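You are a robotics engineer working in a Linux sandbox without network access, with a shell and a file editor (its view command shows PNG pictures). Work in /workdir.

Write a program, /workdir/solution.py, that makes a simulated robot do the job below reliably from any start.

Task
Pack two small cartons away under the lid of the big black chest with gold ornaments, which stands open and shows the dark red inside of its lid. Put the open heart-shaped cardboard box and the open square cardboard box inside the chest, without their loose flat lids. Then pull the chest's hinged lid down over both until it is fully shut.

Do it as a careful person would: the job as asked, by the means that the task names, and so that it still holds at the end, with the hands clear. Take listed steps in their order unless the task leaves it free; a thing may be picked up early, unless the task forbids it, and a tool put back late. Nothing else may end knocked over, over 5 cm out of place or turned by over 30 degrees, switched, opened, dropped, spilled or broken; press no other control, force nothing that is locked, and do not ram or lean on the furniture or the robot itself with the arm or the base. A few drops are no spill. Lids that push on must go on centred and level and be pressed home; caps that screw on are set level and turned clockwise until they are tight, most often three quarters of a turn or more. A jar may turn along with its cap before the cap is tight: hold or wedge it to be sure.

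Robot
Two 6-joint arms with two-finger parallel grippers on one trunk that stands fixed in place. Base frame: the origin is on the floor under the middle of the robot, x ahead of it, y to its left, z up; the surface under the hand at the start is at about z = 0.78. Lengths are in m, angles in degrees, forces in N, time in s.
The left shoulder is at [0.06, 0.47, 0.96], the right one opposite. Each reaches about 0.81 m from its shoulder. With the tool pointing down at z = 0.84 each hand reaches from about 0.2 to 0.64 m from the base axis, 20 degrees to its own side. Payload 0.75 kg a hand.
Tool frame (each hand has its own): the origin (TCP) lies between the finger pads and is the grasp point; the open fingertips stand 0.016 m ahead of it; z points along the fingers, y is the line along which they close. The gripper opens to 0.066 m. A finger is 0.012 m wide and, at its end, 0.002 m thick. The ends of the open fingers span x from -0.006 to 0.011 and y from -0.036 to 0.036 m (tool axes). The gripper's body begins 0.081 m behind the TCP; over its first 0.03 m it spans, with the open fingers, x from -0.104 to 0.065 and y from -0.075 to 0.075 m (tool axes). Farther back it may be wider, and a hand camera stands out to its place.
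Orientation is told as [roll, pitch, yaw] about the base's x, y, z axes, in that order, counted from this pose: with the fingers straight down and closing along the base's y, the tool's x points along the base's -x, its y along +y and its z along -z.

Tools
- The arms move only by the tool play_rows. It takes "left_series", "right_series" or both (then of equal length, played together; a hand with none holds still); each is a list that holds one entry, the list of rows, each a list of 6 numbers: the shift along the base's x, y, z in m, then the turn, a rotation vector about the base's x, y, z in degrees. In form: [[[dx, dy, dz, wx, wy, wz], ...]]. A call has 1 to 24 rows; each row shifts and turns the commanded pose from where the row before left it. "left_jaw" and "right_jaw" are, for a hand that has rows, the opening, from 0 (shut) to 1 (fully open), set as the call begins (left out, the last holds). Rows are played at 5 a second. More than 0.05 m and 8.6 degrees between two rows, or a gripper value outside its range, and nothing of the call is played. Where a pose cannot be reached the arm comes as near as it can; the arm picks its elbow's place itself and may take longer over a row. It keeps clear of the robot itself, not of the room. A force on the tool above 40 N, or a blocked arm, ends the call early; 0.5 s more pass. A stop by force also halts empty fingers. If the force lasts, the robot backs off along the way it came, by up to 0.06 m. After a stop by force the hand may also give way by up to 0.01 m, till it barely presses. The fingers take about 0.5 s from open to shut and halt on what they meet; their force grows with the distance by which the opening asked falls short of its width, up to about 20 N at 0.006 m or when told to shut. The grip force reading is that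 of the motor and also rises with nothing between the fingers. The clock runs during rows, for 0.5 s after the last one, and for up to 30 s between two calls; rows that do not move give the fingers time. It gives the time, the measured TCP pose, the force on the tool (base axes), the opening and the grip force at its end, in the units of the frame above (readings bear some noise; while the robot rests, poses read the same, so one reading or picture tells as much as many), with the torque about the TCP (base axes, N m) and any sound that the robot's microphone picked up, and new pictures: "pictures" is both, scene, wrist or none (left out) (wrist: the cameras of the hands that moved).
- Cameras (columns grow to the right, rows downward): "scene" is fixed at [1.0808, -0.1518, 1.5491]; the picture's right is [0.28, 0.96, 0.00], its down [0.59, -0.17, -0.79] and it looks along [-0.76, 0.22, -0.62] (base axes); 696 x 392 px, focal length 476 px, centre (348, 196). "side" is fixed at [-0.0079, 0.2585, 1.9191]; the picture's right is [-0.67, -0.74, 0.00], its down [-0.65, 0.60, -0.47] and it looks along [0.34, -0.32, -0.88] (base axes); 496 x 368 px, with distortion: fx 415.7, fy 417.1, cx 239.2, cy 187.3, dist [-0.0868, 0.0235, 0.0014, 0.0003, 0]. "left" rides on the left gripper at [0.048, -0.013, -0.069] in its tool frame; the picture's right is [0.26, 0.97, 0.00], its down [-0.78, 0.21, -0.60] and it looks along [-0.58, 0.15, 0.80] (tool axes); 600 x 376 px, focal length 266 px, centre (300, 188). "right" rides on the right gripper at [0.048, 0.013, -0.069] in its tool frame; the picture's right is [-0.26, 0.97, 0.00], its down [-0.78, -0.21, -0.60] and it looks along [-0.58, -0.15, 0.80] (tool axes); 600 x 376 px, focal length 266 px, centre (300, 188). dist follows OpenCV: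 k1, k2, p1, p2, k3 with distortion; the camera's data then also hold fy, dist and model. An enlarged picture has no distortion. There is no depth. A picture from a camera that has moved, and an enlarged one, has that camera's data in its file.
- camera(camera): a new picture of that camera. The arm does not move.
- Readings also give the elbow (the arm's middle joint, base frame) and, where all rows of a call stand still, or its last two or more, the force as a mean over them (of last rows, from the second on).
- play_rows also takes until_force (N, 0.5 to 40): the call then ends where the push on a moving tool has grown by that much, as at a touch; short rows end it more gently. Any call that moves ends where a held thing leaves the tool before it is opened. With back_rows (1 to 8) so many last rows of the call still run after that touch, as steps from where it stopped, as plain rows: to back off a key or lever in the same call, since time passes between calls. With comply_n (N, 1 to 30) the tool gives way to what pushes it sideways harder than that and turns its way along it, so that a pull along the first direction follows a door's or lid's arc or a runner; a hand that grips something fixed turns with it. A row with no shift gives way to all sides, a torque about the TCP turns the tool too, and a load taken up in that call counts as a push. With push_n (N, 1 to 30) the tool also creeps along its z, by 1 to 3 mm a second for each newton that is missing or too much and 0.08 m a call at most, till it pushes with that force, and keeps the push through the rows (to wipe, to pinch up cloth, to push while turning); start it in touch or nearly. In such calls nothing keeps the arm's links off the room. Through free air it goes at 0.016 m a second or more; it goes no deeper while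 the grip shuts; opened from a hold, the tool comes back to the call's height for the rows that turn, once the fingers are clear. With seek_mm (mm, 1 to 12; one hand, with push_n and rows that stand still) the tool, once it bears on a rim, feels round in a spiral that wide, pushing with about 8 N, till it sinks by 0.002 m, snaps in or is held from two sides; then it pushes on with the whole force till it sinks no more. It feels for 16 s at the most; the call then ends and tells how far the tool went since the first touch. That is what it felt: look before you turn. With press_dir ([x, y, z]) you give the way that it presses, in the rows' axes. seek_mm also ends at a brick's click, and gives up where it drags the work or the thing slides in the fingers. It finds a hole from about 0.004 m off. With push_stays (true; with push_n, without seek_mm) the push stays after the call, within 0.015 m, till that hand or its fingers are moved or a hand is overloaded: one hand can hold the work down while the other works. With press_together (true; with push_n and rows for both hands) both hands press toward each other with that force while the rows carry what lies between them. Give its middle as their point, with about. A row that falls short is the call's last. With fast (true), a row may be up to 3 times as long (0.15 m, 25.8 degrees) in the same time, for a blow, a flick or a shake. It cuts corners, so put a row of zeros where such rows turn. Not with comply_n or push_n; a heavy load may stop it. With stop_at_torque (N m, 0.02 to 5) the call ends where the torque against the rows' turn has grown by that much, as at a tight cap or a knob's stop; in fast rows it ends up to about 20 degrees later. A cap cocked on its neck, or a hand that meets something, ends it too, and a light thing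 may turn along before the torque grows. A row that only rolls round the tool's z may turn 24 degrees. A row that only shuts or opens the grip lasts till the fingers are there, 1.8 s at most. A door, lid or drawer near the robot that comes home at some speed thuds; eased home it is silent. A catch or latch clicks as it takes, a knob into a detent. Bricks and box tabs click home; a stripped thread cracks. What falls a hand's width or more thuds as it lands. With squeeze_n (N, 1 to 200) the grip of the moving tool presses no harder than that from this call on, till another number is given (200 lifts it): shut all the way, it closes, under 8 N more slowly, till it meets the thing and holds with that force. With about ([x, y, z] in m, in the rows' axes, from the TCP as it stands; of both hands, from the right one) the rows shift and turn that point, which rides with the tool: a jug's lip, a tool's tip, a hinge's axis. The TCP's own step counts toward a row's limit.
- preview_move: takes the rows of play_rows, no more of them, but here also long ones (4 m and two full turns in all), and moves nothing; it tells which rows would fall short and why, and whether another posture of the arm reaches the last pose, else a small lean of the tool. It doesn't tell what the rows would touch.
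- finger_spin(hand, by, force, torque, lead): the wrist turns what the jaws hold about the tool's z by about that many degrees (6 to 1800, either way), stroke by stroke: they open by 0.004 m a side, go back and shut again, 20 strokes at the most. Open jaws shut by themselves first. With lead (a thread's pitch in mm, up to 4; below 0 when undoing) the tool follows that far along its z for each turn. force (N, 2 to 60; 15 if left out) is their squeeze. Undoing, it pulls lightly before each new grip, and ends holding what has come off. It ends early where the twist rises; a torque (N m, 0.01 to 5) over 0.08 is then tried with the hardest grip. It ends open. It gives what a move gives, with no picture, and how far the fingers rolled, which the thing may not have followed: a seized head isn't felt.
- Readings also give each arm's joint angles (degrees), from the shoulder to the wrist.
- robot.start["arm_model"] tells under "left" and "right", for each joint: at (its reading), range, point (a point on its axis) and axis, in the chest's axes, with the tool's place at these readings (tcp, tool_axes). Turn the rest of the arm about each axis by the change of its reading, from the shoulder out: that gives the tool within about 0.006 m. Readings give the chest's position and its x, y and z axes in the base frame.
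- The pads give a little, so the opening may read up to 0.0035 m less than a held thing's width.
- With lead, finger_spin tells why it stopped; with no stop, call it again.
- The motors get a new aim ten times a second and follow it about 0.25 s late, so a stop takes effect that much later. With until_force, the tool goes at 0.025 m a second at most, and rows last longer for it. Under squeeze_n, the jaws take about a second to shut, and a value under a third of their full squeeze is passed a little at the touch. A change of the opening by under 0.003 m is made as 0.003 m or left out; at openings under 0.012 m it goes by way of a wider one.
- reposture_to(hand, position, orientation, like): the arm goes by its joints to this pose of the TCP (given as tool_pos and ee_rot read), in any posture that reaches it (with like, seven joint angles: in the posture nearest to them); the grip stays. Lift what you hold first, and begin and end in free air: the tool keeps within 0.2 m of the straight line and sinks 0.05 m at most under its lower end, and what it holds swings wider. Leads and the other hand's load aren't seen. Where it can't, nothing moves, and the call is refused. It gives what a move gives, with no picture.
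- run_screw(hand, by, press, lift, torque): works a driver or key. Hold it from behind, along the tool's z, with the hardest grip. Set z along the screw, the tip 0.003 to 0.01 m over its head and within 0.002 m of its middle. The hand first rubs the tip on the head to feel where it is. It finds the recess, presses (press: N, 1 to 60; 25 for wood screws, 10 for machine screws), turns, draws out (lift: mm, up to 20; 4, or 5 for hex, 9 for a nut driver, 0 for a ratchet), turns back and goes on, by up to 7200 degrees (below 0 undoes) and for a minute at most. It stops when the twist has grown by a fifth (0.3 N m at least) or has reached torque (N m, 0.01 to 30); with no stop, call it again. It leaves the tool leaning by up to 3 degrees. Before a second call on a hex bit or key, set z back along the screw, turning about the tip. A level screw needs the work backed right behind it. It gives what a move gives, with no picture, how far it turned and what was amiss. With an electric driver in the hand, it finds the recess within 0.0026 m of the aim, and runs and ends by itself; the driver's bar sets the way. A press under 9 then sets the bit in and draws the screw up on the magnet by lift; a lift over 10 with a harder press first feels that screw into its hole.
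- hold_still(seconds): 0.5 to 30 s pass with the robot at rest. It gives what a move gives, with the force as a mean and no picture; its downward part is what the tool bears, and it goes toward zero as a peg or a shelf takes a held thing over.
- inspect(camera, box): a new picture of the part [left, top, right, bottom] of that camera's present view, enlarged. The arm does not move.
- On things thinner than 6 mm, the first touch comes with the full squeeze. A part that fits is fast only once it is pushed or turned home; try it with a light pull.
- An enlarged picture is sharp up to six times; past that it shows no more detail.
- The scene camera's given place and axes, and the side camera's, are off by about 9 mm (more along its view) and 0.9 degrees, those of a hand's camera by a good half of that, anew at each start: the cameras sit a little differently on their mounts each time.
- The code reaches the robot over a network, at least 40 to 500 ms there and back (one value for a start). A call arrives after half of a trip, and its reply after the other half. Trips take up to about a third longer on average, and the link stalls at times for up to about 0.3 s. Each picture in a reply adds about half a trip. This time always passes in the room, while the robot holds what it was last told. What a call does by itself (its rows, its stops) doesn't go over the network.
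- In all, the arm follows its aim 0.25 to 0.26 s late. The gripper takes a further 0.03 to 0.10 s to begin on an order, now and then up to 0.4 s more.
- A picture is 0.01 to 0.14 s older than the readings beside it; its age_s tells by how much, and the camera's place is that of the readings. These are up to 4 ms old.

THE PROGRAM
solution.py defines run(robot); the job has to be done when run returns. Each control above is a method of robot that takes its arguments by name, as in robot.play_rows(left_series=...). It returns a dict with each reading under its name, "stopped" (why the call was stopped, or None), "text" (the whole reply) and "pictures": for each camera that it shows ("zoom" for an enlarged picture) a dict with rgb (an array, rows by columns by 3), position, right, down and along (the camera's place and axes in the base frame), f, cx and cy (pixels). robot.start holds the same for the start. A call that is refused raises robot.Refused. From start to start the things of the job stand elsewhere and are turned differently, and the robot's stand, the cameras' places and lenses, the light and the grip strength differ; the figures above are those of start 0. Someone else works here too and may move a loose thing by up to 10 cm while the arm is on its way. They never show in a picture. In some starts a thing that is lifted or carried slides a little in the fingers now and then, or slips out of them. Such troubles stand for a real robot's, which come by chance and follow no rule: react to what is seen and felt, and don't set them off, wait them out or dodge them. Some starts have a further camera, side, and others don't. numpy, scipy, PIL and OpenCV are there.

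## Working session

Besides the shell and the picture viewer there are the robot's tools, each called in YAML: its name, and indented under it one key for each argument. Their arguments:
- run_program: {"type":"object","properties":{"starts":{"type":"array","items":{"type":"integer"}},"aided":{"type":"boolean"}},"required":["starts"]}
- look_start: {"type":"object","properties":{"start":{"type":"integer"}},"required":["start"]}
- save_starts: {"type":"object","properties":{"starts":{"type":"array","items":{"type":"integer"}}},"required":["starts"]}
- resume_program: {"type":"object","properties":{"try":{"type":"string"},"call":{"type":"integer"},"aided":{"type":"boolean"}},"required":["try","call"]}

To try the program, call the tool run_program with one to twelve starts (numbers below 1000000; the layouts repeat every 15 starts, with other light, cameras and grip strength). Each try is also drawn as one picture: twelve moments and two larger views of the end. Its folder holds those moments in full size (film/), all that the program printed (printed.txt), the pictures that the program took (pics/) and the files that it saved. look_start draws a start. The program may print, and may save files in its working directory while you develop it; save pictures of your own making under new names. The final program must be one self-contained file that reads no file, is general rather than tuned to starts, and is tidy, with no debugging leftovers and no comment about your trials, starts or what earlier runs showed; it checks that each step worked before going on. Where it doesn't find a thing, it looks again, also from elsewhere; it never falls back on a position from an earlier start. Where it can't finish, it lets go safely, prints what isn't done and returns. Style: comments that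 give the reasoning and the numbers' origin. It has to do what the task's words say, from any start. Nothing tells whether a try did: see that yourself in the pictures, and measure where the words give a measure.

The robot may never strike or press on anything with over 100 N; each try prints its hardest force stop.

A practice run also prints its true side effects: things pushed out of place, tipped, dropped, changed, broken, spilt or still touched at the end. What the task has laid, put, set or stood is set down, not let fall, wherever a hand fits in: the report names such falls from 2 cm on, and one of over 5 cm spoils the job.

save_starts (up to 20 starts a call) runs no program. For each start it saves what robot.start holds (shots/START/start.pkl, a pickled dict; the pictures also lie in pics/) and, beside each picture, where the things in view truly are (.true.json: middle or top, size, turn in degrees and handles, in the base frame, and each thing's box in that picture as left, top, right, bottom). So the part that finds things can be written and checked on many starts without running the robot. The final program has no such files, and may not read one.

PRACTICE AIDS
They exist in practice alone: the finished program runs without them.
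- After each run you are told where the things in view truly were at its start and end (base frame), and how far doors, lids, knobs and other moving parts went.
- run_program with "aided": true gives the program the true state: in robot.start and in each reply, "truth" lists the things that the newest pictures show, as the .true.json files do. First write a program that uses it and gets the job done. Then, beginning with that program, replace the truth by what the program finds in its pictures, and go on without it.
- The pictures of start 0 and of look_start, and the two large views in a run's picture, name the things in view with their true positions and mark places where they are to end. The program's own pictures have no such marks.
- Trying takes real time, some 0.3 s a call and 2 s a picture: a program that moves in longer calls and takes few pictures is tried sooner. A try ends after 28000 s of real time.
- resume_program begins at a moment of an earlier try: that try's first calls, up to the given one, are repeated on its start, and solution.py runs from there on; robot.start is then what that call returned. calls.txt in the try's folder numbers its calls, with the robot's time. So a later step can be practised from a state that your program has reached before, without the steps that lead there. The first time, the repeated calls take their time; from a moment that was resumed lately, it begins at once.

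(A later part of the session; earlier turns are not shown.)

View /workdir/out/m1.png

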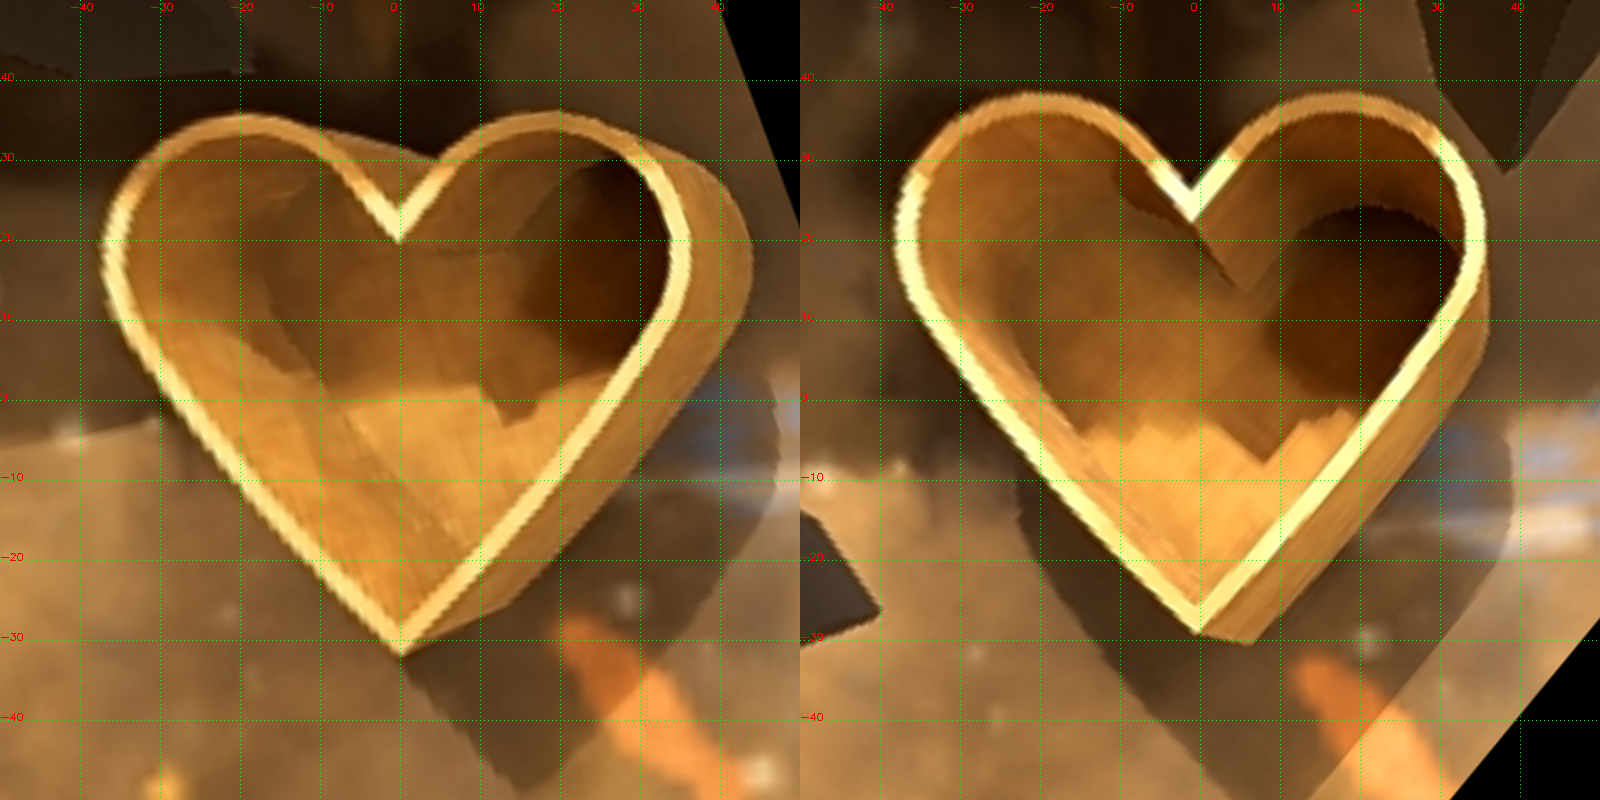

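```bash
cd /workdir; ls; ls runs tools out; cat devlib.py; cat vis.py
```

```text
__pycache__
devlib.py
out
pics
runs
shots
solution.py
start0
tools
vis.py
out:
c00_left.png
c00_right.png
c00_scene.png
c00_side.png
c01_right.png
c05_right.png
c08_right.png
c09_zoom.png
c10_right.png
c11_zoom.png
c12_right.png
c15_right.png
c16_zoom.png
c17_right.png
c19_right.png
c20_zoom.png
c21_right.png
c22_zoom.png
c23_right.png
c24_zoom.png
c25_right.png
c26_zoom.png
c30_right.png
c32_right.png
c33_zoom.png
c40_zoom.png
c42_right.png
c43_zoom.png
c45_right.png
c46_zoom.png
c48_right.png
c49_zoom.png
c50_right.png
c51_zoom.png
c52_right.png
c53_zoom.png
c54_right.png
c55_zoom.png
c56_right.png
c57_zoom.png
d12.png
d13.png
d14.png
d17.png
d18.png
d19.png
m1.png
m2.png

runs:
002_start13
002_start9
003_start1
003_start3
004_start13
005_start13
006_start9
007_start3

tools:
cam0.py
chestfit.py
fingerfit.py
grid.py
heart.py
mont.py
ov0.py
summ.py
import numpy as np, pickle
from scipy.spatial.transform import Rotation as Rot
R0=np.diag([-1.,1,-1])
def rot(v): return Rot.from_rotvec(np.radians(v)).as_matrix()
def rpy(a): return Rot.from_euler('xyz',a,degrees=True).as_matrix()@R0
def rv(R): return np.degrees(Rot.from_matrix(R).as_rotvec())
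class Log:
    def __init__(s,robot):
        s.r=robot; s.log=[('start',{},robot.start)]; s.last=dict(robot.start); s.Refused=robot.Refused; s.start=robot.start
    def __getattr__(s,n):
        f=getattr(s.r,n)
        def g(**k):
            o=f(**k); s.log.append((n,k,o)); s.last.update(o); return o
        return g
    def save(s): pickle.dump(s.log,open('log.pkl','wb'))
def pose(L,h): return np.array(L.last[h+'_tool_pos']),rpy(L.last[h+'_ee_rot'])
def go(L,h,p,R,step=0.03,ang=7,frm=None,still=2,**k):
    p0,Ra=frm or pose(L,h)
    d=np.array(p)-p0; w=rv(R@Ra.T)
    n=int(max(1,np.ceil(np.linalg.norm(d)/step),np.ceil(np.linalg.norm(w)/ang)))
    rows=[list(map(float,np.r_[d,w]/n))]*n+[[0.]*6]*still
    while rows:
        kk=dict(k)
        if len(rows)>24: kk.pop('pictures',None)
        o=L.play_rows(**{h+'_series':[rows[:24]]},**kk); rows=rows[24:]
        if o['stopped']: break
    q,Rq=pose(L,h)
    print(len(L.log)-1,h,'to',np.round(p,3),'err mm',np.round((q-p)*1000,1),'deg',np.round(rv(Rq@R.T),1),'F',o[h+'_contact_force'],'q',o[h+'_joint angles'],'w',o[h+'_gripper_width'],o['stopped'])
    return o
def truth(o): return {t['name']:t for t in o['truth'] if 'centre' in t}
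def proj1(p,X):
    d=np.array(X)-p['position']; z=d@p['along']
    return p['cx']+p['f']*(d@p['right'])/z, p['cy']+p['f']*(d@p['down'])/z, p['f']/z
def zoom(L,cam,X,r):
    p=L.start['pictures'][cam]; u,v,k=proj1(p,X); H,W=p['rgb'].shape[:2]
    box=[int(max(0,u-r*k)),int(max(0,v-r*k*H/W)),int(min(W,u+r*k)),int(min(H,v+r*k*H/W))]
    try: return L.inspect(camera=cam,box=box)
    except L.Refused as e: print('refused',e)
def lidpose(piv,s,th,r,y,a=0):
    t=np.radians(th); u=np.array([-np.cos(t),0,np.sin(t)]); n=np.array([np.sin(t),0,np.cos(t)])
    z=np.array([0,-s,0.])*np.cos(np.radians(a))-u*np.sin(np.radians(a)); yy=-s*n; x=np.cross(yy,z)
    return np.array(piv)+u*r+n*0.002+[0,s*y,0],np.array([x,yy,z]).T
import numpy as np, cv2
from scipy.spatial.transform import Rotation
def turn(v): return Rotation.from_rotvec(v).as_matrix()
class View:
    def __init__(s,pic):
        u,_,vt=np.linalg.svd(np.array([pic['right'],pic['down'],pic['along']]).T)
        s.R=u@vt; s.p=np.array(pic['position'],float); s.f=pic['f']; s.c=np.array([pic['cx'],pic['cy']])-0.5
        s.rgb=pic['rgb']
        s.img=cv2.GaussianBlur(np.log(pic['rgb'].astype(np.float32)+12),(0,0),0.7)
        s.free=np.ones(s.img.shape[:2],np.float32)
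    def px(s,Xc): return Xc[...,:2]/np.maximum(Xc[...,2:],0.01)*s.f+s.c
def sample(img,uv):
    sh=uv.shape[:-1]; m=uv.reshape(sh[0],-1,2).astype(np.float32)
    o=cv2.remap(img,m,None,cv2.INTER_LINEAR,borderMode=cv2.BORDER_CONSTANT)
    return o.reshape(sh+img.shape[2:])
def peaks(v,a,b,r,top=6):
    """a,b pixel ends. returns normal, offsets (N,top), strength (N,top), valid"""
    t=b-a; n=np.c_[-t[:,1],t[:,0]]/(np.linalg.norm(t,axis=1)[:,None]+1e-9)
    d=np.arange(-r-2,r+3); k=(np.arange(8)+.5)/8
    uv=a[:,None,None]+k[None,None,:,None]*t[:,None,None]+d[None,:,None,None]*n[:,None,None]
    pr=sample(v.img,uv).mean(2); ok=sample(v.free,uv).min(2)>0.99
    g=np.linalg.norm(pr[:,2:]-pr[:,:-2],axis=2)/2*(ok[:,2:]&ok[:,:-2])
    l,c,h=g[:,:-2],g[:,1:-1],g[:,2:]
    pk=(c>l)&(c>=h)&(l>0)&(h>0)
    off=d[2:-2]+np.where(pk,0.5*(h-l)/np.maximum(2*c-l-h,1e-6),0)
    st=c*pk; i=np.argsort(-st,1)[:,:top]
    return n,np.take_along_axis(off,i,1),np.take_along_axis(st,i,1),ok[:,r+2]
def chop(pts,L=0.02,closed=False,n=None):
    pts=np.array(pts,float)
    if closed: pts=np.vstack([pts,pts[:1]])
    out=[]
    for a,b in zip(pts[:-1],pts[1:]):
        m=n or max(1,int(round(np.linalg.norm(b-a)/L)))
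        k=np.linspace(0.03,0.97,m+1)[:,None]; q=a+k*(b-a)
        out+=list(zip(q[:-1],q[1:]))
    return np.array(out)
def draw(v,segs_px,scale=2,gamma=0.6,col=(0,255,0),im=None):
    if im is None:
        im=(255*(v.rgb[...,::-1]/255)**gamma).astype(np.uint8); im=cv2.resize(im,None,fx=scale,fy=scale,interpolation=cv2.INTER_CUBIC)
    for a,b in segs_px:
        if np.abs(np.r_[a,b]).max()>5000: continue
        a,b=a+0.2*(b-a),a+0.8*(b-a)
        cv2.line(im,tuple((((a+.5)*scale-.5)*16).astype(int)),tuple((((b+.5)*scale-.5)*16).astype(int)),col,1,cv2.LINE_AA,4)
    return im
```

```bash
cd /workdir; cat tools/chestfit.py; echo ------; cat tools/fingerfit.py; echo -----; cat tools/mont.py; echo ----; cat solution.py
```

```text
import sys; sys.path.insert(0,'/workdir')
from vis import *
import pickle
from scipy.optimize import least_squares
from devlib import truth
names='gx gy gz gz2 ax ay az bx by dz px pz lu0 lu1 ly ln0 ln1 wx wy fx fy'.split()
D0=np.array([.106,.111,.099,.092,.096,.101,.1,.087,.092,.092,.098,.1,.0,.196,.101,0.,.005,.1,.105,.087,.092])
def model(D,eye,th=100):
    d=dict(zip(names,D)); S=[]; g=type('o',(),d)
    def side(x,y,z,k): # k:0 front(-x) 1 left(+y) 2 back 3 right
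        c=[(-x,-y),(-x,y),(x,y),(x,-y)]
        return chop([c[k]+(z,),c[(k+1)%4]+(z,)],n=8)
    nrm=np.array([[-1,0],[0,1],[1,0],[0,-1]])
    for k in range(4):
        o=nrm[k]@eye[:2]
        if k!=2: S.append(side(g.gx,g.gy,g.gz,k))
        if k!=2: S.append(side(g.ax,g.ay,g.az,k))
        S.append(side(g.bx,g.by,g.az if o>0.09 else g.dz,k)) if abs(o-0.09)>0.02 else None
        if o>0.2 and k!=2: S+=[side(g.gx,g.gy,g.gz2,k),side(g.wx,g.wy,0,k)]
    t=np.radians(th); u=np.array([-np.cos(t),0,np.sin(t)]); n=np.array([np.sin(t),0,np.cos(t)]); P=np.array([g.px,0,g.pz])
    if (eye-P)@n<-0.03:
        f=lambda a,y,b:P+a*u+b*n+[0,y,0]
        S.append(chop([f(g.lu0,-g.ly,g.ln0),f(g.lu0,g.ly,g.ln0)],n=8))
        for y in(-1,1): 
            b=g.ln1 if y*eye[1]>0.1 else g.ln0
            S.append(chop([f(g.lu0,y*g.ly,b),f(g.lu1,y*g.ly,b)],n=8))
        b=g.ln1 if (eye-P)@u>0.2 else g.ln0
        S.append(chop([f(g.lu1,-g.ly,b),f(g.lu1,g.ly,b)],n=8))
    return np.concatenate(S)
def box(t):
    c=np.array(t['centre']); R=turn([0,0,np.radians(t['yaw'])])
    return np.concatenate([chop([c+R@[i*a,j*a,0.0175] for i,j in((1,1),(1,-1),(-1,-1),(-1,1))],n=3,closed=True) for a in(.036,.033)])
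V=[]
for run,idx in (('003_start1',(2,3,4,5,6,7,13,14,15,16,17)),('003_start3',(2,3,4,5,6,7,13,14,15,16,17))):
    L=pickle.load(open(f'runs/{run}/log.pkl','rb')); T=truth(L[0][2])
    for i in idx:
        v=View(list(L[i][2]['pictures'].values())[0]); v.T=T; v.name=(run,i); V.append(v)
        v.free[:]=(cv2.dilate((np.max([cv2.GaussianBlur(list(o[2]['pictures'].values())[0]['rgb'].astype(np.float32),(0,0),1.5)[...,0] for o in (L[2:12] if i<12 else L[13:23])],0)<75).astype(np.uint8),np.ones((7,7)))==0)
for run,idx in (('002_start9',(0,4)),('002_start13',(0,4))):
    L=pickle.load(open(f'runs/{run}/log.pkl','rb'))
    for i in idx:
        v=View(L[i]['pictures']['zoom']); v.T={t['name']:t for t in __import__('json').load(open(f'shots/{run[9:]}/pics/000_scene.true.json'))['things'] if 'centre' in t}; v.name=(run,i); V.append(v)
def segs(v,D,x):
    c=np.array(v.T['black chest']['centre'])*[1,1,0]+[0,0,.78]
    S=np.concatenate([model(D,v.p-c)+c,box(v.T['square box'])])
    return v.px((S-v.p-x[3:])@(turn(x[:3])@v.R))
rng=np.random.default_rng(0)
def fit(v,D,x,sig,r,tol):
    P=segs(v,D,x); n,off,st,ok=peaks(v,P[:,0],P[:,1],r)
    J=np.stack([((segs(v,D,x+e*1e-5)-P).mean(1)*n).sum(1)/1e-5 for e in np.eye(6)],1)*sig
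    w=st**2/(st**2+0.08**2); gd=np.arange(-r,r+.1,.5)
    tab=(w[:,:,None]*np.exp(-(gd-off[:,:,None])**2/2/tol**2)).max(1)
    H=rng.normal(size=(20000,6)); H[0]=0
    for it in range(5):
        sc=tab[np.arange(len(P)),np.clip(np.round((H@J.T+r)*2).astype(int),0,len(gd)-1)].sum(1)-0.5*(H**2).sum(1)
        b=H[np.argsort(-sc)[:40]]; H=np.vstack([b,np.repeat(b,100,0)+rng.normal(size=(4000,6))*0.3*0.6**it])
    return x+b[0]*sig
if __name__=='__main__':
  D=D0.copy()
  for v in V:
    k=1 if v.f<300 else 0.3
    v.x=fit(v,D,np.zeros(6),np.r_[[.04*k]*3,[.008]*3],40,2.0)
    v.x=fit(v,D,v.x,np.r_[[.01*k]*3,[.004]*3],10,1.2)
  for it in range(4):
    obs=[]
    for v in V:
        P=segs(v,D,v.x); n,off,st,ok=peaks(v,P[:,0],P[:,1],5)
        w=st**2/(st**2+0.08**2)*np.exp(-off**2/2/2.0**2); i=w.argmax(1); ar=np.arange(len(i))
        obs.append((n,(P.mean(1)*n).sum(1)+off[ar,i],np.sqrt(w[ar,i])))
    for j in range(3):
        A=np.zeros((len(D)+6*len(V),)*2); B=np.zeros(len(A))
        for m,(v,(n,y,w)) in enumerate(zip(V,obs)):
            f=lambda D,x:(segs(v,D,x).mean(1)*n).sum(1)
            f0=f(D,v.x); J=np.stack([(f(D+e*1e-6,v.x)-f0)/1e-6 for e in np.eye(len(D))]+[(f(D,v.x+e*1e-6)-f0)/1e-6 for e in np.eye(6)],1)
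            r=y-f0; ww=w**2/(1+r**2/0.7**2); ix=np.r_[np.arange(len(D)),len(D)+6*m+np.arange(6)]
            A[np.ix_(ix,ix)]+=J.T@(J*ww[:,None]); B[ix]+=J.T@(r*ww); v.rms=np.sqrt((ww*r**2).sum()/ww.sum()); v.n=ww.sum()
        sg=np.r_[np.full(len(D),0.003),np.tile(np.r_[[.05]*3,[.02]*3],len(V))]
        for nme in('az','px','pz'): sg[names.index(nme)]=1e-5
        cur=np.r_[D-D0,np.concatenate([v.x for v in V])]
        dx=np.linalg.solve(A+np.diag(1/sg**2),B-cur/sg**2); D=D+dx[:len(D)]
        for m,v in enumerate(V): v.x=v.x+dx[len(D)+6*m:][:6]
    print({k:float(round(x*1000,1)) for k,x in zip(names,D)})
  for v in V: print(v.name,np.round(np.degrees(v.x[:3]),1),np.round(v.x[3:]*1000,1),round(v.rms,2),int(v.n))
  ims=[draw(v,segs(v,D,v.x),1.5)[:550,:900] for v in (V[1],V[13],V[18],V[22],V[23],V[24])]
  ims=[np.pad(i,((0,550-i.shape[0]),(0,900-i.shape[1]),(0,0))) for i in ims]
  cv2.imwrite('out/m1.png',np.vstack([np.hstack(ims[i:i+2]) for i in range(0,6,2)]))
------
import sys; sys.path.insert(0,'/workdir')
from vis import *
from devlib import *
L=pickle.load(open('runs/006_start9/log.pkl','rb'))
for i in (1,5,12,21,32,45,56):
    o=L[i][2]; p=o['pictures']['right']; Rt=rpy(o['right_ee_rot'])
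    print(np.round(Rt.T@(p['position']-o['right_tool_pos'])*1000,1),np.round(Rt.T@p['along'],3),np.round(Rt.T@p['right'],3))
names='xa ya zt xb sx1 sy1 sx2 sy2 w0'.split()
D0=np.array([.005,.001,.008,-.005,.34,.52,-.34,.087,0])
def model(D,w):
    xa,ya,zt,xb,sx1,sy1,sx2,sy2,w0=D; S=[]
    for s in(-1,1):
        m=np.array([1,s,1]); h=w/2+w0
        A=np.array([xa,h+ya,zt]); B=np.array([xb,h,zt])
        S.append(chop([A*m,(A+0.03*np.array([sx1,sy1,-1]))*m],n=6))
        if w>0.035:
            S.append(chop([B*m,(B+0.03*np.array([sx2,sy2,-1]))*m],n=6))
            S.append(chop([np.array([xa,h,zt])*m,B*m],n=2))
    return np.concatenate(S)
V=[];C={}
def add(o,h,key):
    v=View(o['pictures'][h]); Rt=rpy(o[h+'_ee_rot']); v.R=Rt.T@v.R; v.p=Rt.T@(v.p-o[h+'_tool_pos']); v.w=o[h+'_gripper_width']; v.key=key; C.setdefault(key,np.zeros(6)); V.append(v)
    v.img=cv2.GaussianBlur(v.rgb.astype(np.float32)/100,(0,0),0.7)
for s in range(15):
    st=pickle.load(open(f'shots/{s}/start.pkl','rb'))
    for h in('left','right'): add(st,h,(s,h))
for i in(1,5,56): add(L[i][2],'right',(9,'right'))
L=pickle.load(open('runs/007_start3/log.pkl','rb'))
for i in(12,13,14): add(L[i][2],'left',(3,'left'))
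for i in(17,18): add(L[i][2],'right',(3,'right'))
L=pickle.load(open('runs/004_start13/log.pkl','rb'))
add(L[2][2],'left',(13,'left'))
def segs(v,D,x): return v.px((model(D,v.w)-v.p-x[3:])@(turn(x[:3])@v.R))
rng=np.random.default_rng(0)
def fit(v,D,x,sig,r,tol):
    P=segs(v,D,x); n,off,st,ok=peaks(v,P[:,0],P[:,1],r)
    J=np.stack([((segs(v,D,x+e*1e-5)-P).mean(1)*n).sum(1)/1e-5 for e in np.eye(6)],1)*sig
    w=st**2/(st**2+0.15**2); gd=np.arange(-r,r+.1,.5)
    tab=(w[:,:,None]*np.exp(-(gd-off[:,:,None])**2/2/tol**2)).max(1)
    H=rng.normal(size=(20000,6)); H[0]=0
    for it in range(5):
        sc=tab[np.arange(len(P)),np.clip(np.round((H@J.T+r)*2).astype(int),0,len(gd)-1)].sum(1)-0.3*(H**2).sum(1)
        b=H[np.argsort(-sc)[:40]]; H=np.vstack([b,np.repeat(b,100,0)+rng.normal(size=(4000,6))*0.3*0.6**it])
    return x+b[0]*sig
D=D0.copy(); keys=list(C)
for outer in range(3):
  for k in keys:
    v=[v for v in V if v.key==k][0]
    C[k]=fit(v,D,np.zeros(6),np.r_[[.005]*3,[.004]*3],50,3.0-outer*0.7)
  for it in range(4):
    obs=[]
    for v in V:
        P=segs(v,D,C[v.key]); n,off,st,ok=peaks(v,P[:,0],P[:,1],8)
        w=st**2/(st**2+0.15**2)*np.exp(-off**2/2/4.0**2); i=w.argmax(1); ar=np.arange(len(i))
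        obs.append((n,(P.mean(1)*n).sum(1)+off[ar,i],np.sqrt(w[ar,i])))
    for j in range(3):
        A=np.zeros((len(D)+6*len(C),)*2); B=np.zeros(len(A))
        for v,(n,y,w) in zip(V,obs):
            m=keys.index(v.key); x=C[v.key]
            f=lambda D,x:(segs(v,D,x).mean(1)*n).sum(1)
            f0=f(D,x); J=np.stack([(f(D+e*1e-6,x)-f0)/1e-6 for e in np.eye(len(D))]+[(f(D,x+e*1e-6)-f0)/1e-6 for e in np.eye(6)],1)
            r=y-f0; ww=w**2/(1+r**2/1.0**2)*2; ix=np.r_[np.arange(len(D)),len(D)+6*m+np.arange(6)]
            A[np.ix_(ix,ix)]+=J.T@(J*ww[:,None]); B[ix]+=J.T@(r*ww); v.rms=np.sqrt((ww*r**2).sum()/ww.sum()); v.n=ww.sum()/2
        sg=np.r_[.003,.003,.01,.003,.1,.1,.1,.1,.002,np.tile(np.r_[[.005]*3,[.003]*3],len(C))]
        cur=np.r_[D-D0,np.concatenate([C[k] for k in keys])]
        dx=np.linalg.solve(A+np.diag(1/sg**2),B-cur/sg**2); D=D+dx[:len(D)]
        for m,k in enumerate(keys): C[k]=C[k]+dx[len(D)+6*m:][:6]
  print({k:float(round(x*1000,1)) for k,x in zip(names,D)})
for v in V: print(v.key,v.w,np.round(np.degrees(C[v.key][:3]),1),np.round(C[v.key][3:]*1000,1),round(v.rms,2),int(v.n),end=' | ')
X=np.array(list(C.values())); print(np.degrees(X[:,:3].std(0)),X[:,3:].std(0))
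ims=[draw(v,segs(v,D,C[v.key]),1.5)[50:400,150:750] for v in (V[0],V[11],V[9],V[31],V[33],V[36])]
cv2.imwrite('out/m1.png',np.vstack([np.hstack(ims[i:i+3]) for i in range(0,6,3)]))
-----
import sys,cv2,numpy as np
out=sys.argv[1]; cols=int(sys.argv[2]); scale=float(sys.argv[3])
ims=[]
for f in sys.argv[4:]:
    im=cv2.imread(f)
    if im is None: continue
    im=cv2.resize(im,None,fx=scale,fy=scale,interpolation=cv2.INTER_AREA if scale<1 else cv2.INTER_CUBIC)
    cv2.putText(im,f[-34:],(3,12),0,0.4,(0,255,255),1)
    ims.append(im)
H=max(i.shape[0] for i in ims);W=max(i.shape[1] for i in ims)
rows=(len(ims)+cols-1)//cols
M=np.zeros((rows*H,cols*W,3),np.uint8)
for k,i in enumerate(ims):
    M[k//cols*H:k//cols*H+i.shape[0],k%cols*W:k%cols*W+i.shape[1]]=i
cv2.imwrite(out,M)
----
import sys; sys.path.insert(0,'/workdir')
from devlib import *
def run(robot):
    L=Log(robot); T=truth(robot.start)
    c=np.array(T['black chest']['centre']); piv=T['black chest lid']['pivot']
    cam=robot.start['pictures']['scene']['position']
    try:
        cmd={h:pose(L,h) for h in('left','right')}
        def mv(h,p,R,**k):
            o=go(L,h,p,R,frm=cmd[h],**k); cmd[h]=(np.array(p),R); return o
        mv('left',[0.25,0.6,1.15],rpy([0,0,0]))
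        p=np.array([0.40,-0.40,1.0])
        d=p+[0,0,.06]-cam; d/=np.linalg.norm(d)
        z=np.array([0,0,-1.])-d*(d@[0,0,-1.]); z/=np.linalg.norm(z)
        R=np.array([d,np.cross(z,d),z]).T
        for a,j in((0,1),(0,0),(90,0),(-90,0)):
            mv('right',p,R@rot([0,0,a]),right_jaw=j,still=6)
            zoom(L,'scene',p-z*0.06,0.17)
        mv('right',[0.3,-0.47,1.15],rpy([0,0,0]))
        b=np.array(T['heart box']['centre'])
        for dp,a in(([-0.02,0,0.1],[0,-10,0]),([0,0,0.07],[0,0,-60]),([0,0.03,0.1],[0,0,60])):
            mv('left',b+dp,rpy(a),pictures='wrist')
        mv('left',[0.3,0.47,1.15],rpy([0,0,0]))
        mv('right',*lidpose(piv,-1,80,0.17,0.2))
        mv('right',*lidpose(piv,-1,100,0.19,0.22),pictures='wrist')
        mv('right',lidpose(piv,-1,100,0.19,0.2)[0]+[0.06,0,0],lidpose(piv,-1,100,0.19,0.2)[1],pictures='wrist')
        mv('right',*lidpose(piv,-1,80,0.17,0.22),pictures='wrist')
    finally: L.save()
```

View /workdir/start0/pics/000_scene.png

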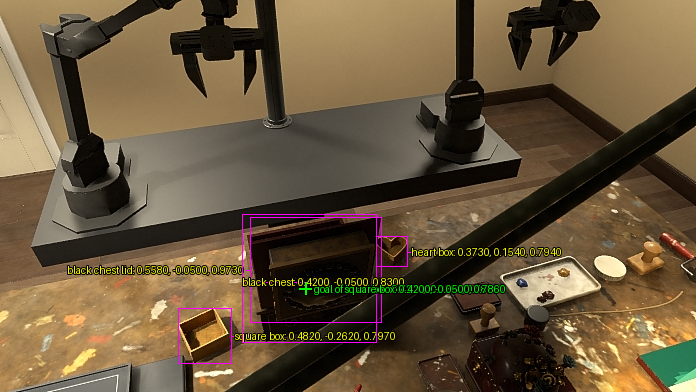

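```bash
cd /workdir; rm -f out/m1.png; python tools/mont.py out/m1.png 3 0.8 out/c01_right.png out/c05_right.png out/c12_right.png out/c21_right.png out/c25_right.png out/c32_right.png out/c45_right.png out/d12.png out/d18.png; python - <<'E'
import pickle,json
st=pickle.load(open('shots/0/start.pkl','rb'))
print(st.keys()); print(json.dumps(st['arm_model'],default=str)[:2500])
E
python - <<'E'
import json
t=json.load(open('/workdir/shots/0/pics/000_scene.true.json'))
for x in t['things']: print(json.dumps(x)[:400])
E
```

```text
dict_keys(['stopped', 'text', 'time', 'left_tool_pos', 'left_ee_rot', 'left_contact_force', 'left_ft_torque', 'left_gripper_width', 'left_finger_force', 'left_joint angles', 'left_elbow', 'right_tool_pos', 'right_ee_rot', 'right_contact_force', 'right_ft_torque', 'right_gripper_width', 'right_finger_force', 'right_joint angles', 'right_elbow', 'chest position', 'chest axes', 'pictures', 'arm_model'])
{"left": {"at": [0.18, -18.14, 0.0, 86.46, -0.11, 112.05, 0.19], "range": [[-175.0, 175.0], [-104.0, 70.0], [0.0, 0.0], [2.0, 178.0], [-175.0, 175.0], [-105.0, 126.0], [-175.0, 175.0]], "point": [[0.06, 0.47, -0.0481], [0.06, 0.47, 0.0], [0.06, 0.47, 0.0], [0.0232, 0.4701, 0.3036], [0.209, 0.4695, 0.3775], [0.3019, 0.4692, 0.4145], [0.3013, 0.4694, 0.3097]], "axis": [[0.0, 0.0, -1.0], [0.0032, 1.0, 0.0], [0.0, 0.0, 0.0], [0.0032, 1.0, 0.0], [-0.9292, 0.0029, -0.3695], [0.0024, 1.0, 0.0018], [0.0064, -0.0019, 1.0]], "slides": [false, false, false, false, false, false, false], "tcp": [0.3007, 0.4696, 0.2147], "tool_axes": [[-1.0, -0.0017, 0.0056], [-0.0017, 1.0, 0.0019], [-0.0056, 0.0019, -1.0]]}, "right": {"at": [59.53, 11.09, 0.0, 52.12, 0.01, 117.49, 59.46], "range": [[-175.0, 175.0], [-104.0, 70.0], [0.0, 0.0], [2.0, 178.0], [-175.0, 175.0], [-105.0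, 126.0], [-175.0, 175.0]], "point": [[0.06, -0.47, -0.048], [0.06, -0.47, 0.0], [0.06, -0.47, 0.0], [0.1189, -0.3699, 0.283], [0.2094, -0.216, 0.3731], [0.2547, -0.1391, 0.4182], [0.254, -0.1402, 0.3134]], "axis": [[0.0, 0.0, 1.0], [-0.8619, 0.5071, 0.0], [0.0, 0.0, 0.0], [-0.8619, 0.5071, 0.0], [0.4527, 0.7694, 0.4507], [-0.8619, 0.507, 0.0002], [-0.0064, -0.0105, -0.9999]], "slides": [false, false, false, false, false, false, false], "tcp": [0.2535, -0.1412, 0.2184], "tool_axes": [[-1.0, -0.0004, 0.0056], [-0.0005, 0.9999, -0.0105], [-0.0056, -0.0105, -0.9999]]}}
{"name": "heart box", "centre": [0.373, 0.154, 0.794], "size": [0.072, 0.067, 0.028], "yaw": 75.0, "tilt": 0, "foot_top_z": [0.78, 0.808], "box": [376, 236, 407, 266]}
{"name": "black chest", "top": [0.42, -0.05, 0.786], "size": [0.184, 0.174], "yaw": -90.0}
{"name": "square box", "centre": [0.482, -0.262, 0.797], "size": [0.072, 0.072, 0.035], "yaw": 107.0, "tilt": 0, "foot_top_z": [0.78, 0.815], "box": [178, 308, 231, 363]}
{"name": "black chest lid", "centre": [0.558, -0.05, 0.973], "handles": [[0.555, -0.05, 1.072]], "moves": "turns", "axis": [0.0, 1.0, 0.0], "pivot": [0.518, -0.05, 0.88], "now": 100.0, "shut_open": [0.0, 100.0], "box": [250, 217, 381, 322]}
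{"name": "black chest", "centre": [0.42, -0.05, 0.83], "size": [0.222, 0.212, 0.1], "yaw": -90.0, "tilt": 0, "foot_top_z": [0.78, 0.88], "box": [242, 214, 376, 342]}
```

View /workdir/out/m1.png

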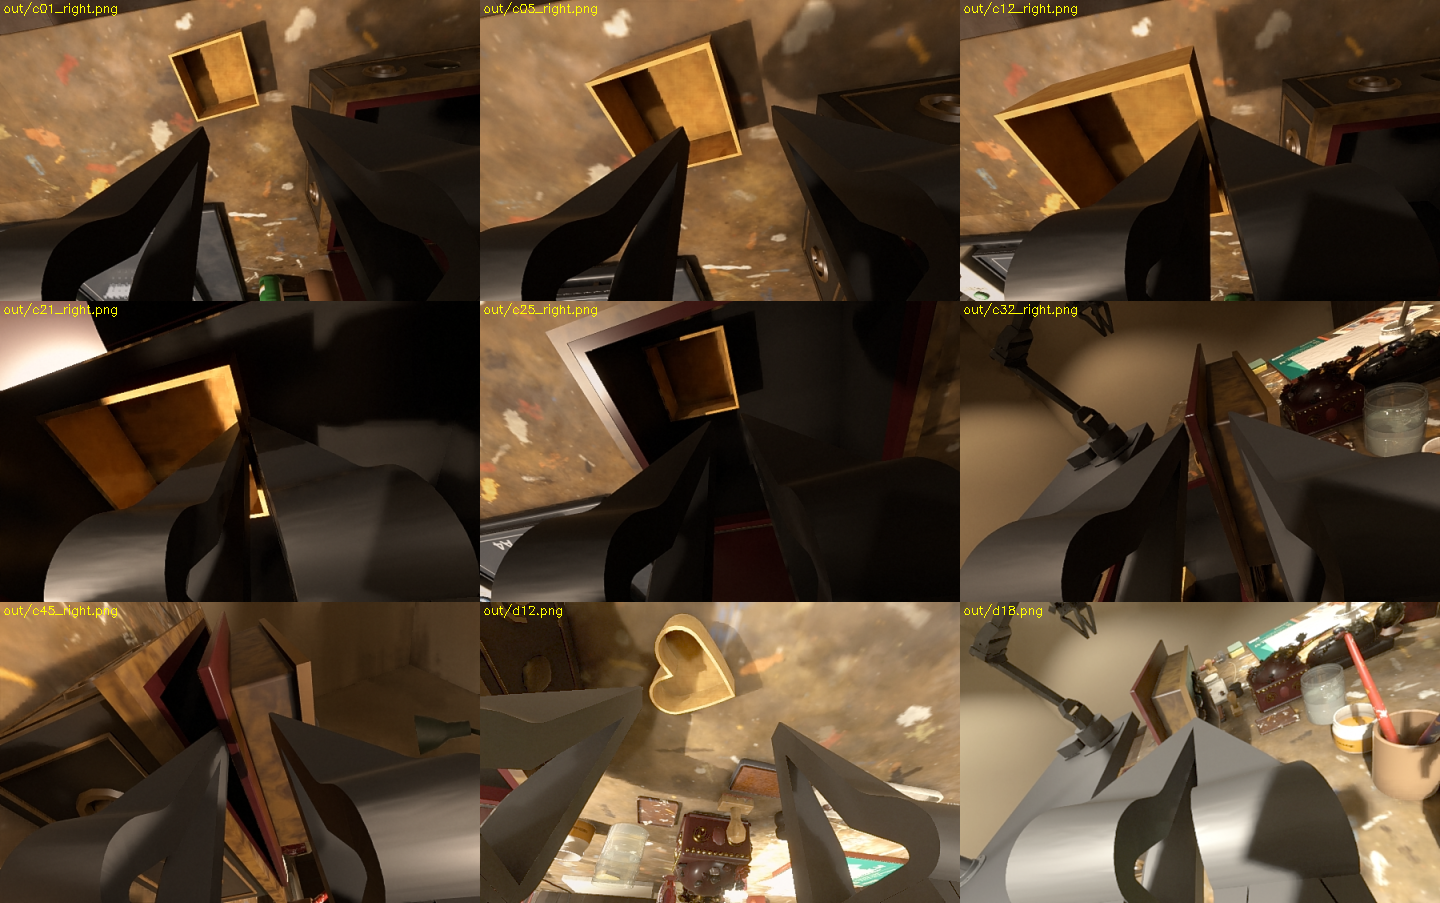

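```bash
cd /workdir; ls runs/007_start3; head -c 1200 runs/007_start3/calls.txt; echo; python - <<'E'
import pickle
L=pickle.load(open('runs/007_start3/log.pkl','rb'))
print(L[12][2]['text'][:1200]); print(L[12][2]['pictures']['left'].keys())
L=pickle.load(open('runs/003_start1/log.pkl','rb'))
for i,(n,k,o) in enumerate(L):
    h='left' if 'left_series' in k else 'right'
    if i: print(i,h,o[h+'_tool_pos'],o[h+'_ee_rot'],o[h+'_gripper_width'])
E
```

```text
calls.txt
film
film.png
log.pkl
pics
printed.txt
solution.py
1 4.3 s play_rows
2 8.8 s play_rows
3 9.2 s inspect
4 12.1 s play_rows
5 12.5 s inspect
6 17.4 s play_rows
7 17.9 s inspect
8 23.7 s play_rows
9 26.2 s play_rows
10 26.6 s inspect
11 31.7 s play_rows
12 36.4 s play_rows
13 39.7 s play_rows
14 44.8 s play_rows
15 48.9 s play_rows
16 53.6 s play_rows
17 55.5 s play_rows
18 57.6 s play_rows
19 60.0 s play_rows

time: 36.4
left_tool_pos: [0.3829, 0.2145, 0.8948]
left_ee_rot: [-0.3, -9.6, 0.0]
left_contact_force: [-8.5, 8.6, -0.1]
left_mean force: [-9.71, 8.71, -0.08]
left_ft_torque: [0.13, 0.29, 0.03]
left_gripper_width: 0.066
left_finger_force: 0.1
left_joint angles: [41.3, 12.8, 0.0, 106.7, -7.5, 53.4, 45.3]
left_elbow: [0.153, 0.3879, 1.239]
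right_tool_pos: [0.2965, -0.4734, 1.153]
right_ee_rot: [1.0, -0.2, 0.5]
right_contact_force: [-6.1, 1.7, -6.7]
right_mean force: [-6.73, 0.93, -7.8]
right_ft_torque: [-0.1, -0.26, 0.0]
right_gripper_width: 0.0
right_finger_force: 25.6
right_joint angles: [-1.6, -20.6, 0.0, 92.9, 1.0, 107.5, -1.8]
right_elbow: [0.0102, -0.4688, 1.2617]
left joints allow a turn about the tool's z of: [220.0, -130.0]
chest position: [-0.0001, 0.0, 0.9602]
chest axes: [[1.0, 0.0, 0.0], [0.0, 1.0, 0.0], [0.0, 0.0, 1.0]]
dict_keys(['position', 'right', 'down', 'along', 'f', 'cx', 'cy', 'age_s', 'rgb'])
1 left [0.3022, 0.474, 1.1504] [-0.9, 0.9, 0.0] 0.066
2 right [0.2912, -0.1485, 1.1125] [-0.1, 1.7, 29.8] 0.066
3 right [0.3168, -0.1054, 1.0523] [0.7, 0.2, 44.7] 0.066
4 right [0.3554, -0.0846, 0.9816] [0.8, 0.5, 50.0] 0.066
5 right [0.3574, -0.0622, 0.9385] [9.2, 0.9, 0.3] 0.066
6 right [0.387, -0.0835, 0.9515] [1.6, -9.9, 90.1] 0.066
7 right [0.3902, -0.1997, 0.9886] [2.7, 0.6, 89.8] 0.066
8 right [0.4296, -0.2429, 0.999] [1.3, 0.6, 40.3] 0.066
9 right [0.4606, -0.2154, 0.9311] [1.3, 0.4, 40.0] 0.066
10 right [0.4629, -0.2138, 0.875] [1.1, -0.3, 39.8] 0.066
11 right [0.4162, -0.2599, 1.0894] [1.5, 1.9, 39.9] 0.066
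12 right [0.3023, -0.4716, 1.162] [-0.4, -1.3, 0.0] 0.066
13 left [0.287, 0.1487, 1.1178] [0.3, -0.5, -30.0] 0.066
14 left [0.3159, 0.1012, 1.0475] [0.3, 0.3, -44.9] 0.066
15 left [0.3545, 0.0797, 0.9788] [0.0, 0.2, -50.1] 0.066
16 left [0.3564, 0.0586, 0.9374] [-8.3, 0.0, -0.1] 0.066
17 left [0.3842, 0.0792, 0.9429] [-1.1, -9.9, -89.9] 0.066
18 left [0.3887, 0.1928, 0.9886] [-1.4, -0.3, -90.2] 0.066
19 left [0.3189, 0.2782, 0.9971] [-0.2, 0.5, -40.7] 0.066
20 left [0.3465, 0.2525, 0.9349] [-0.1, -0.8, -40.1] 0.066
21 left [0.3473, 0.2514, 0.8765] [-0.1, -1.0, -40.1] 0.066
22 left [0.2976, 0.302, 1.0947] [-0.2, 0.9, -40.1] 0.066
```

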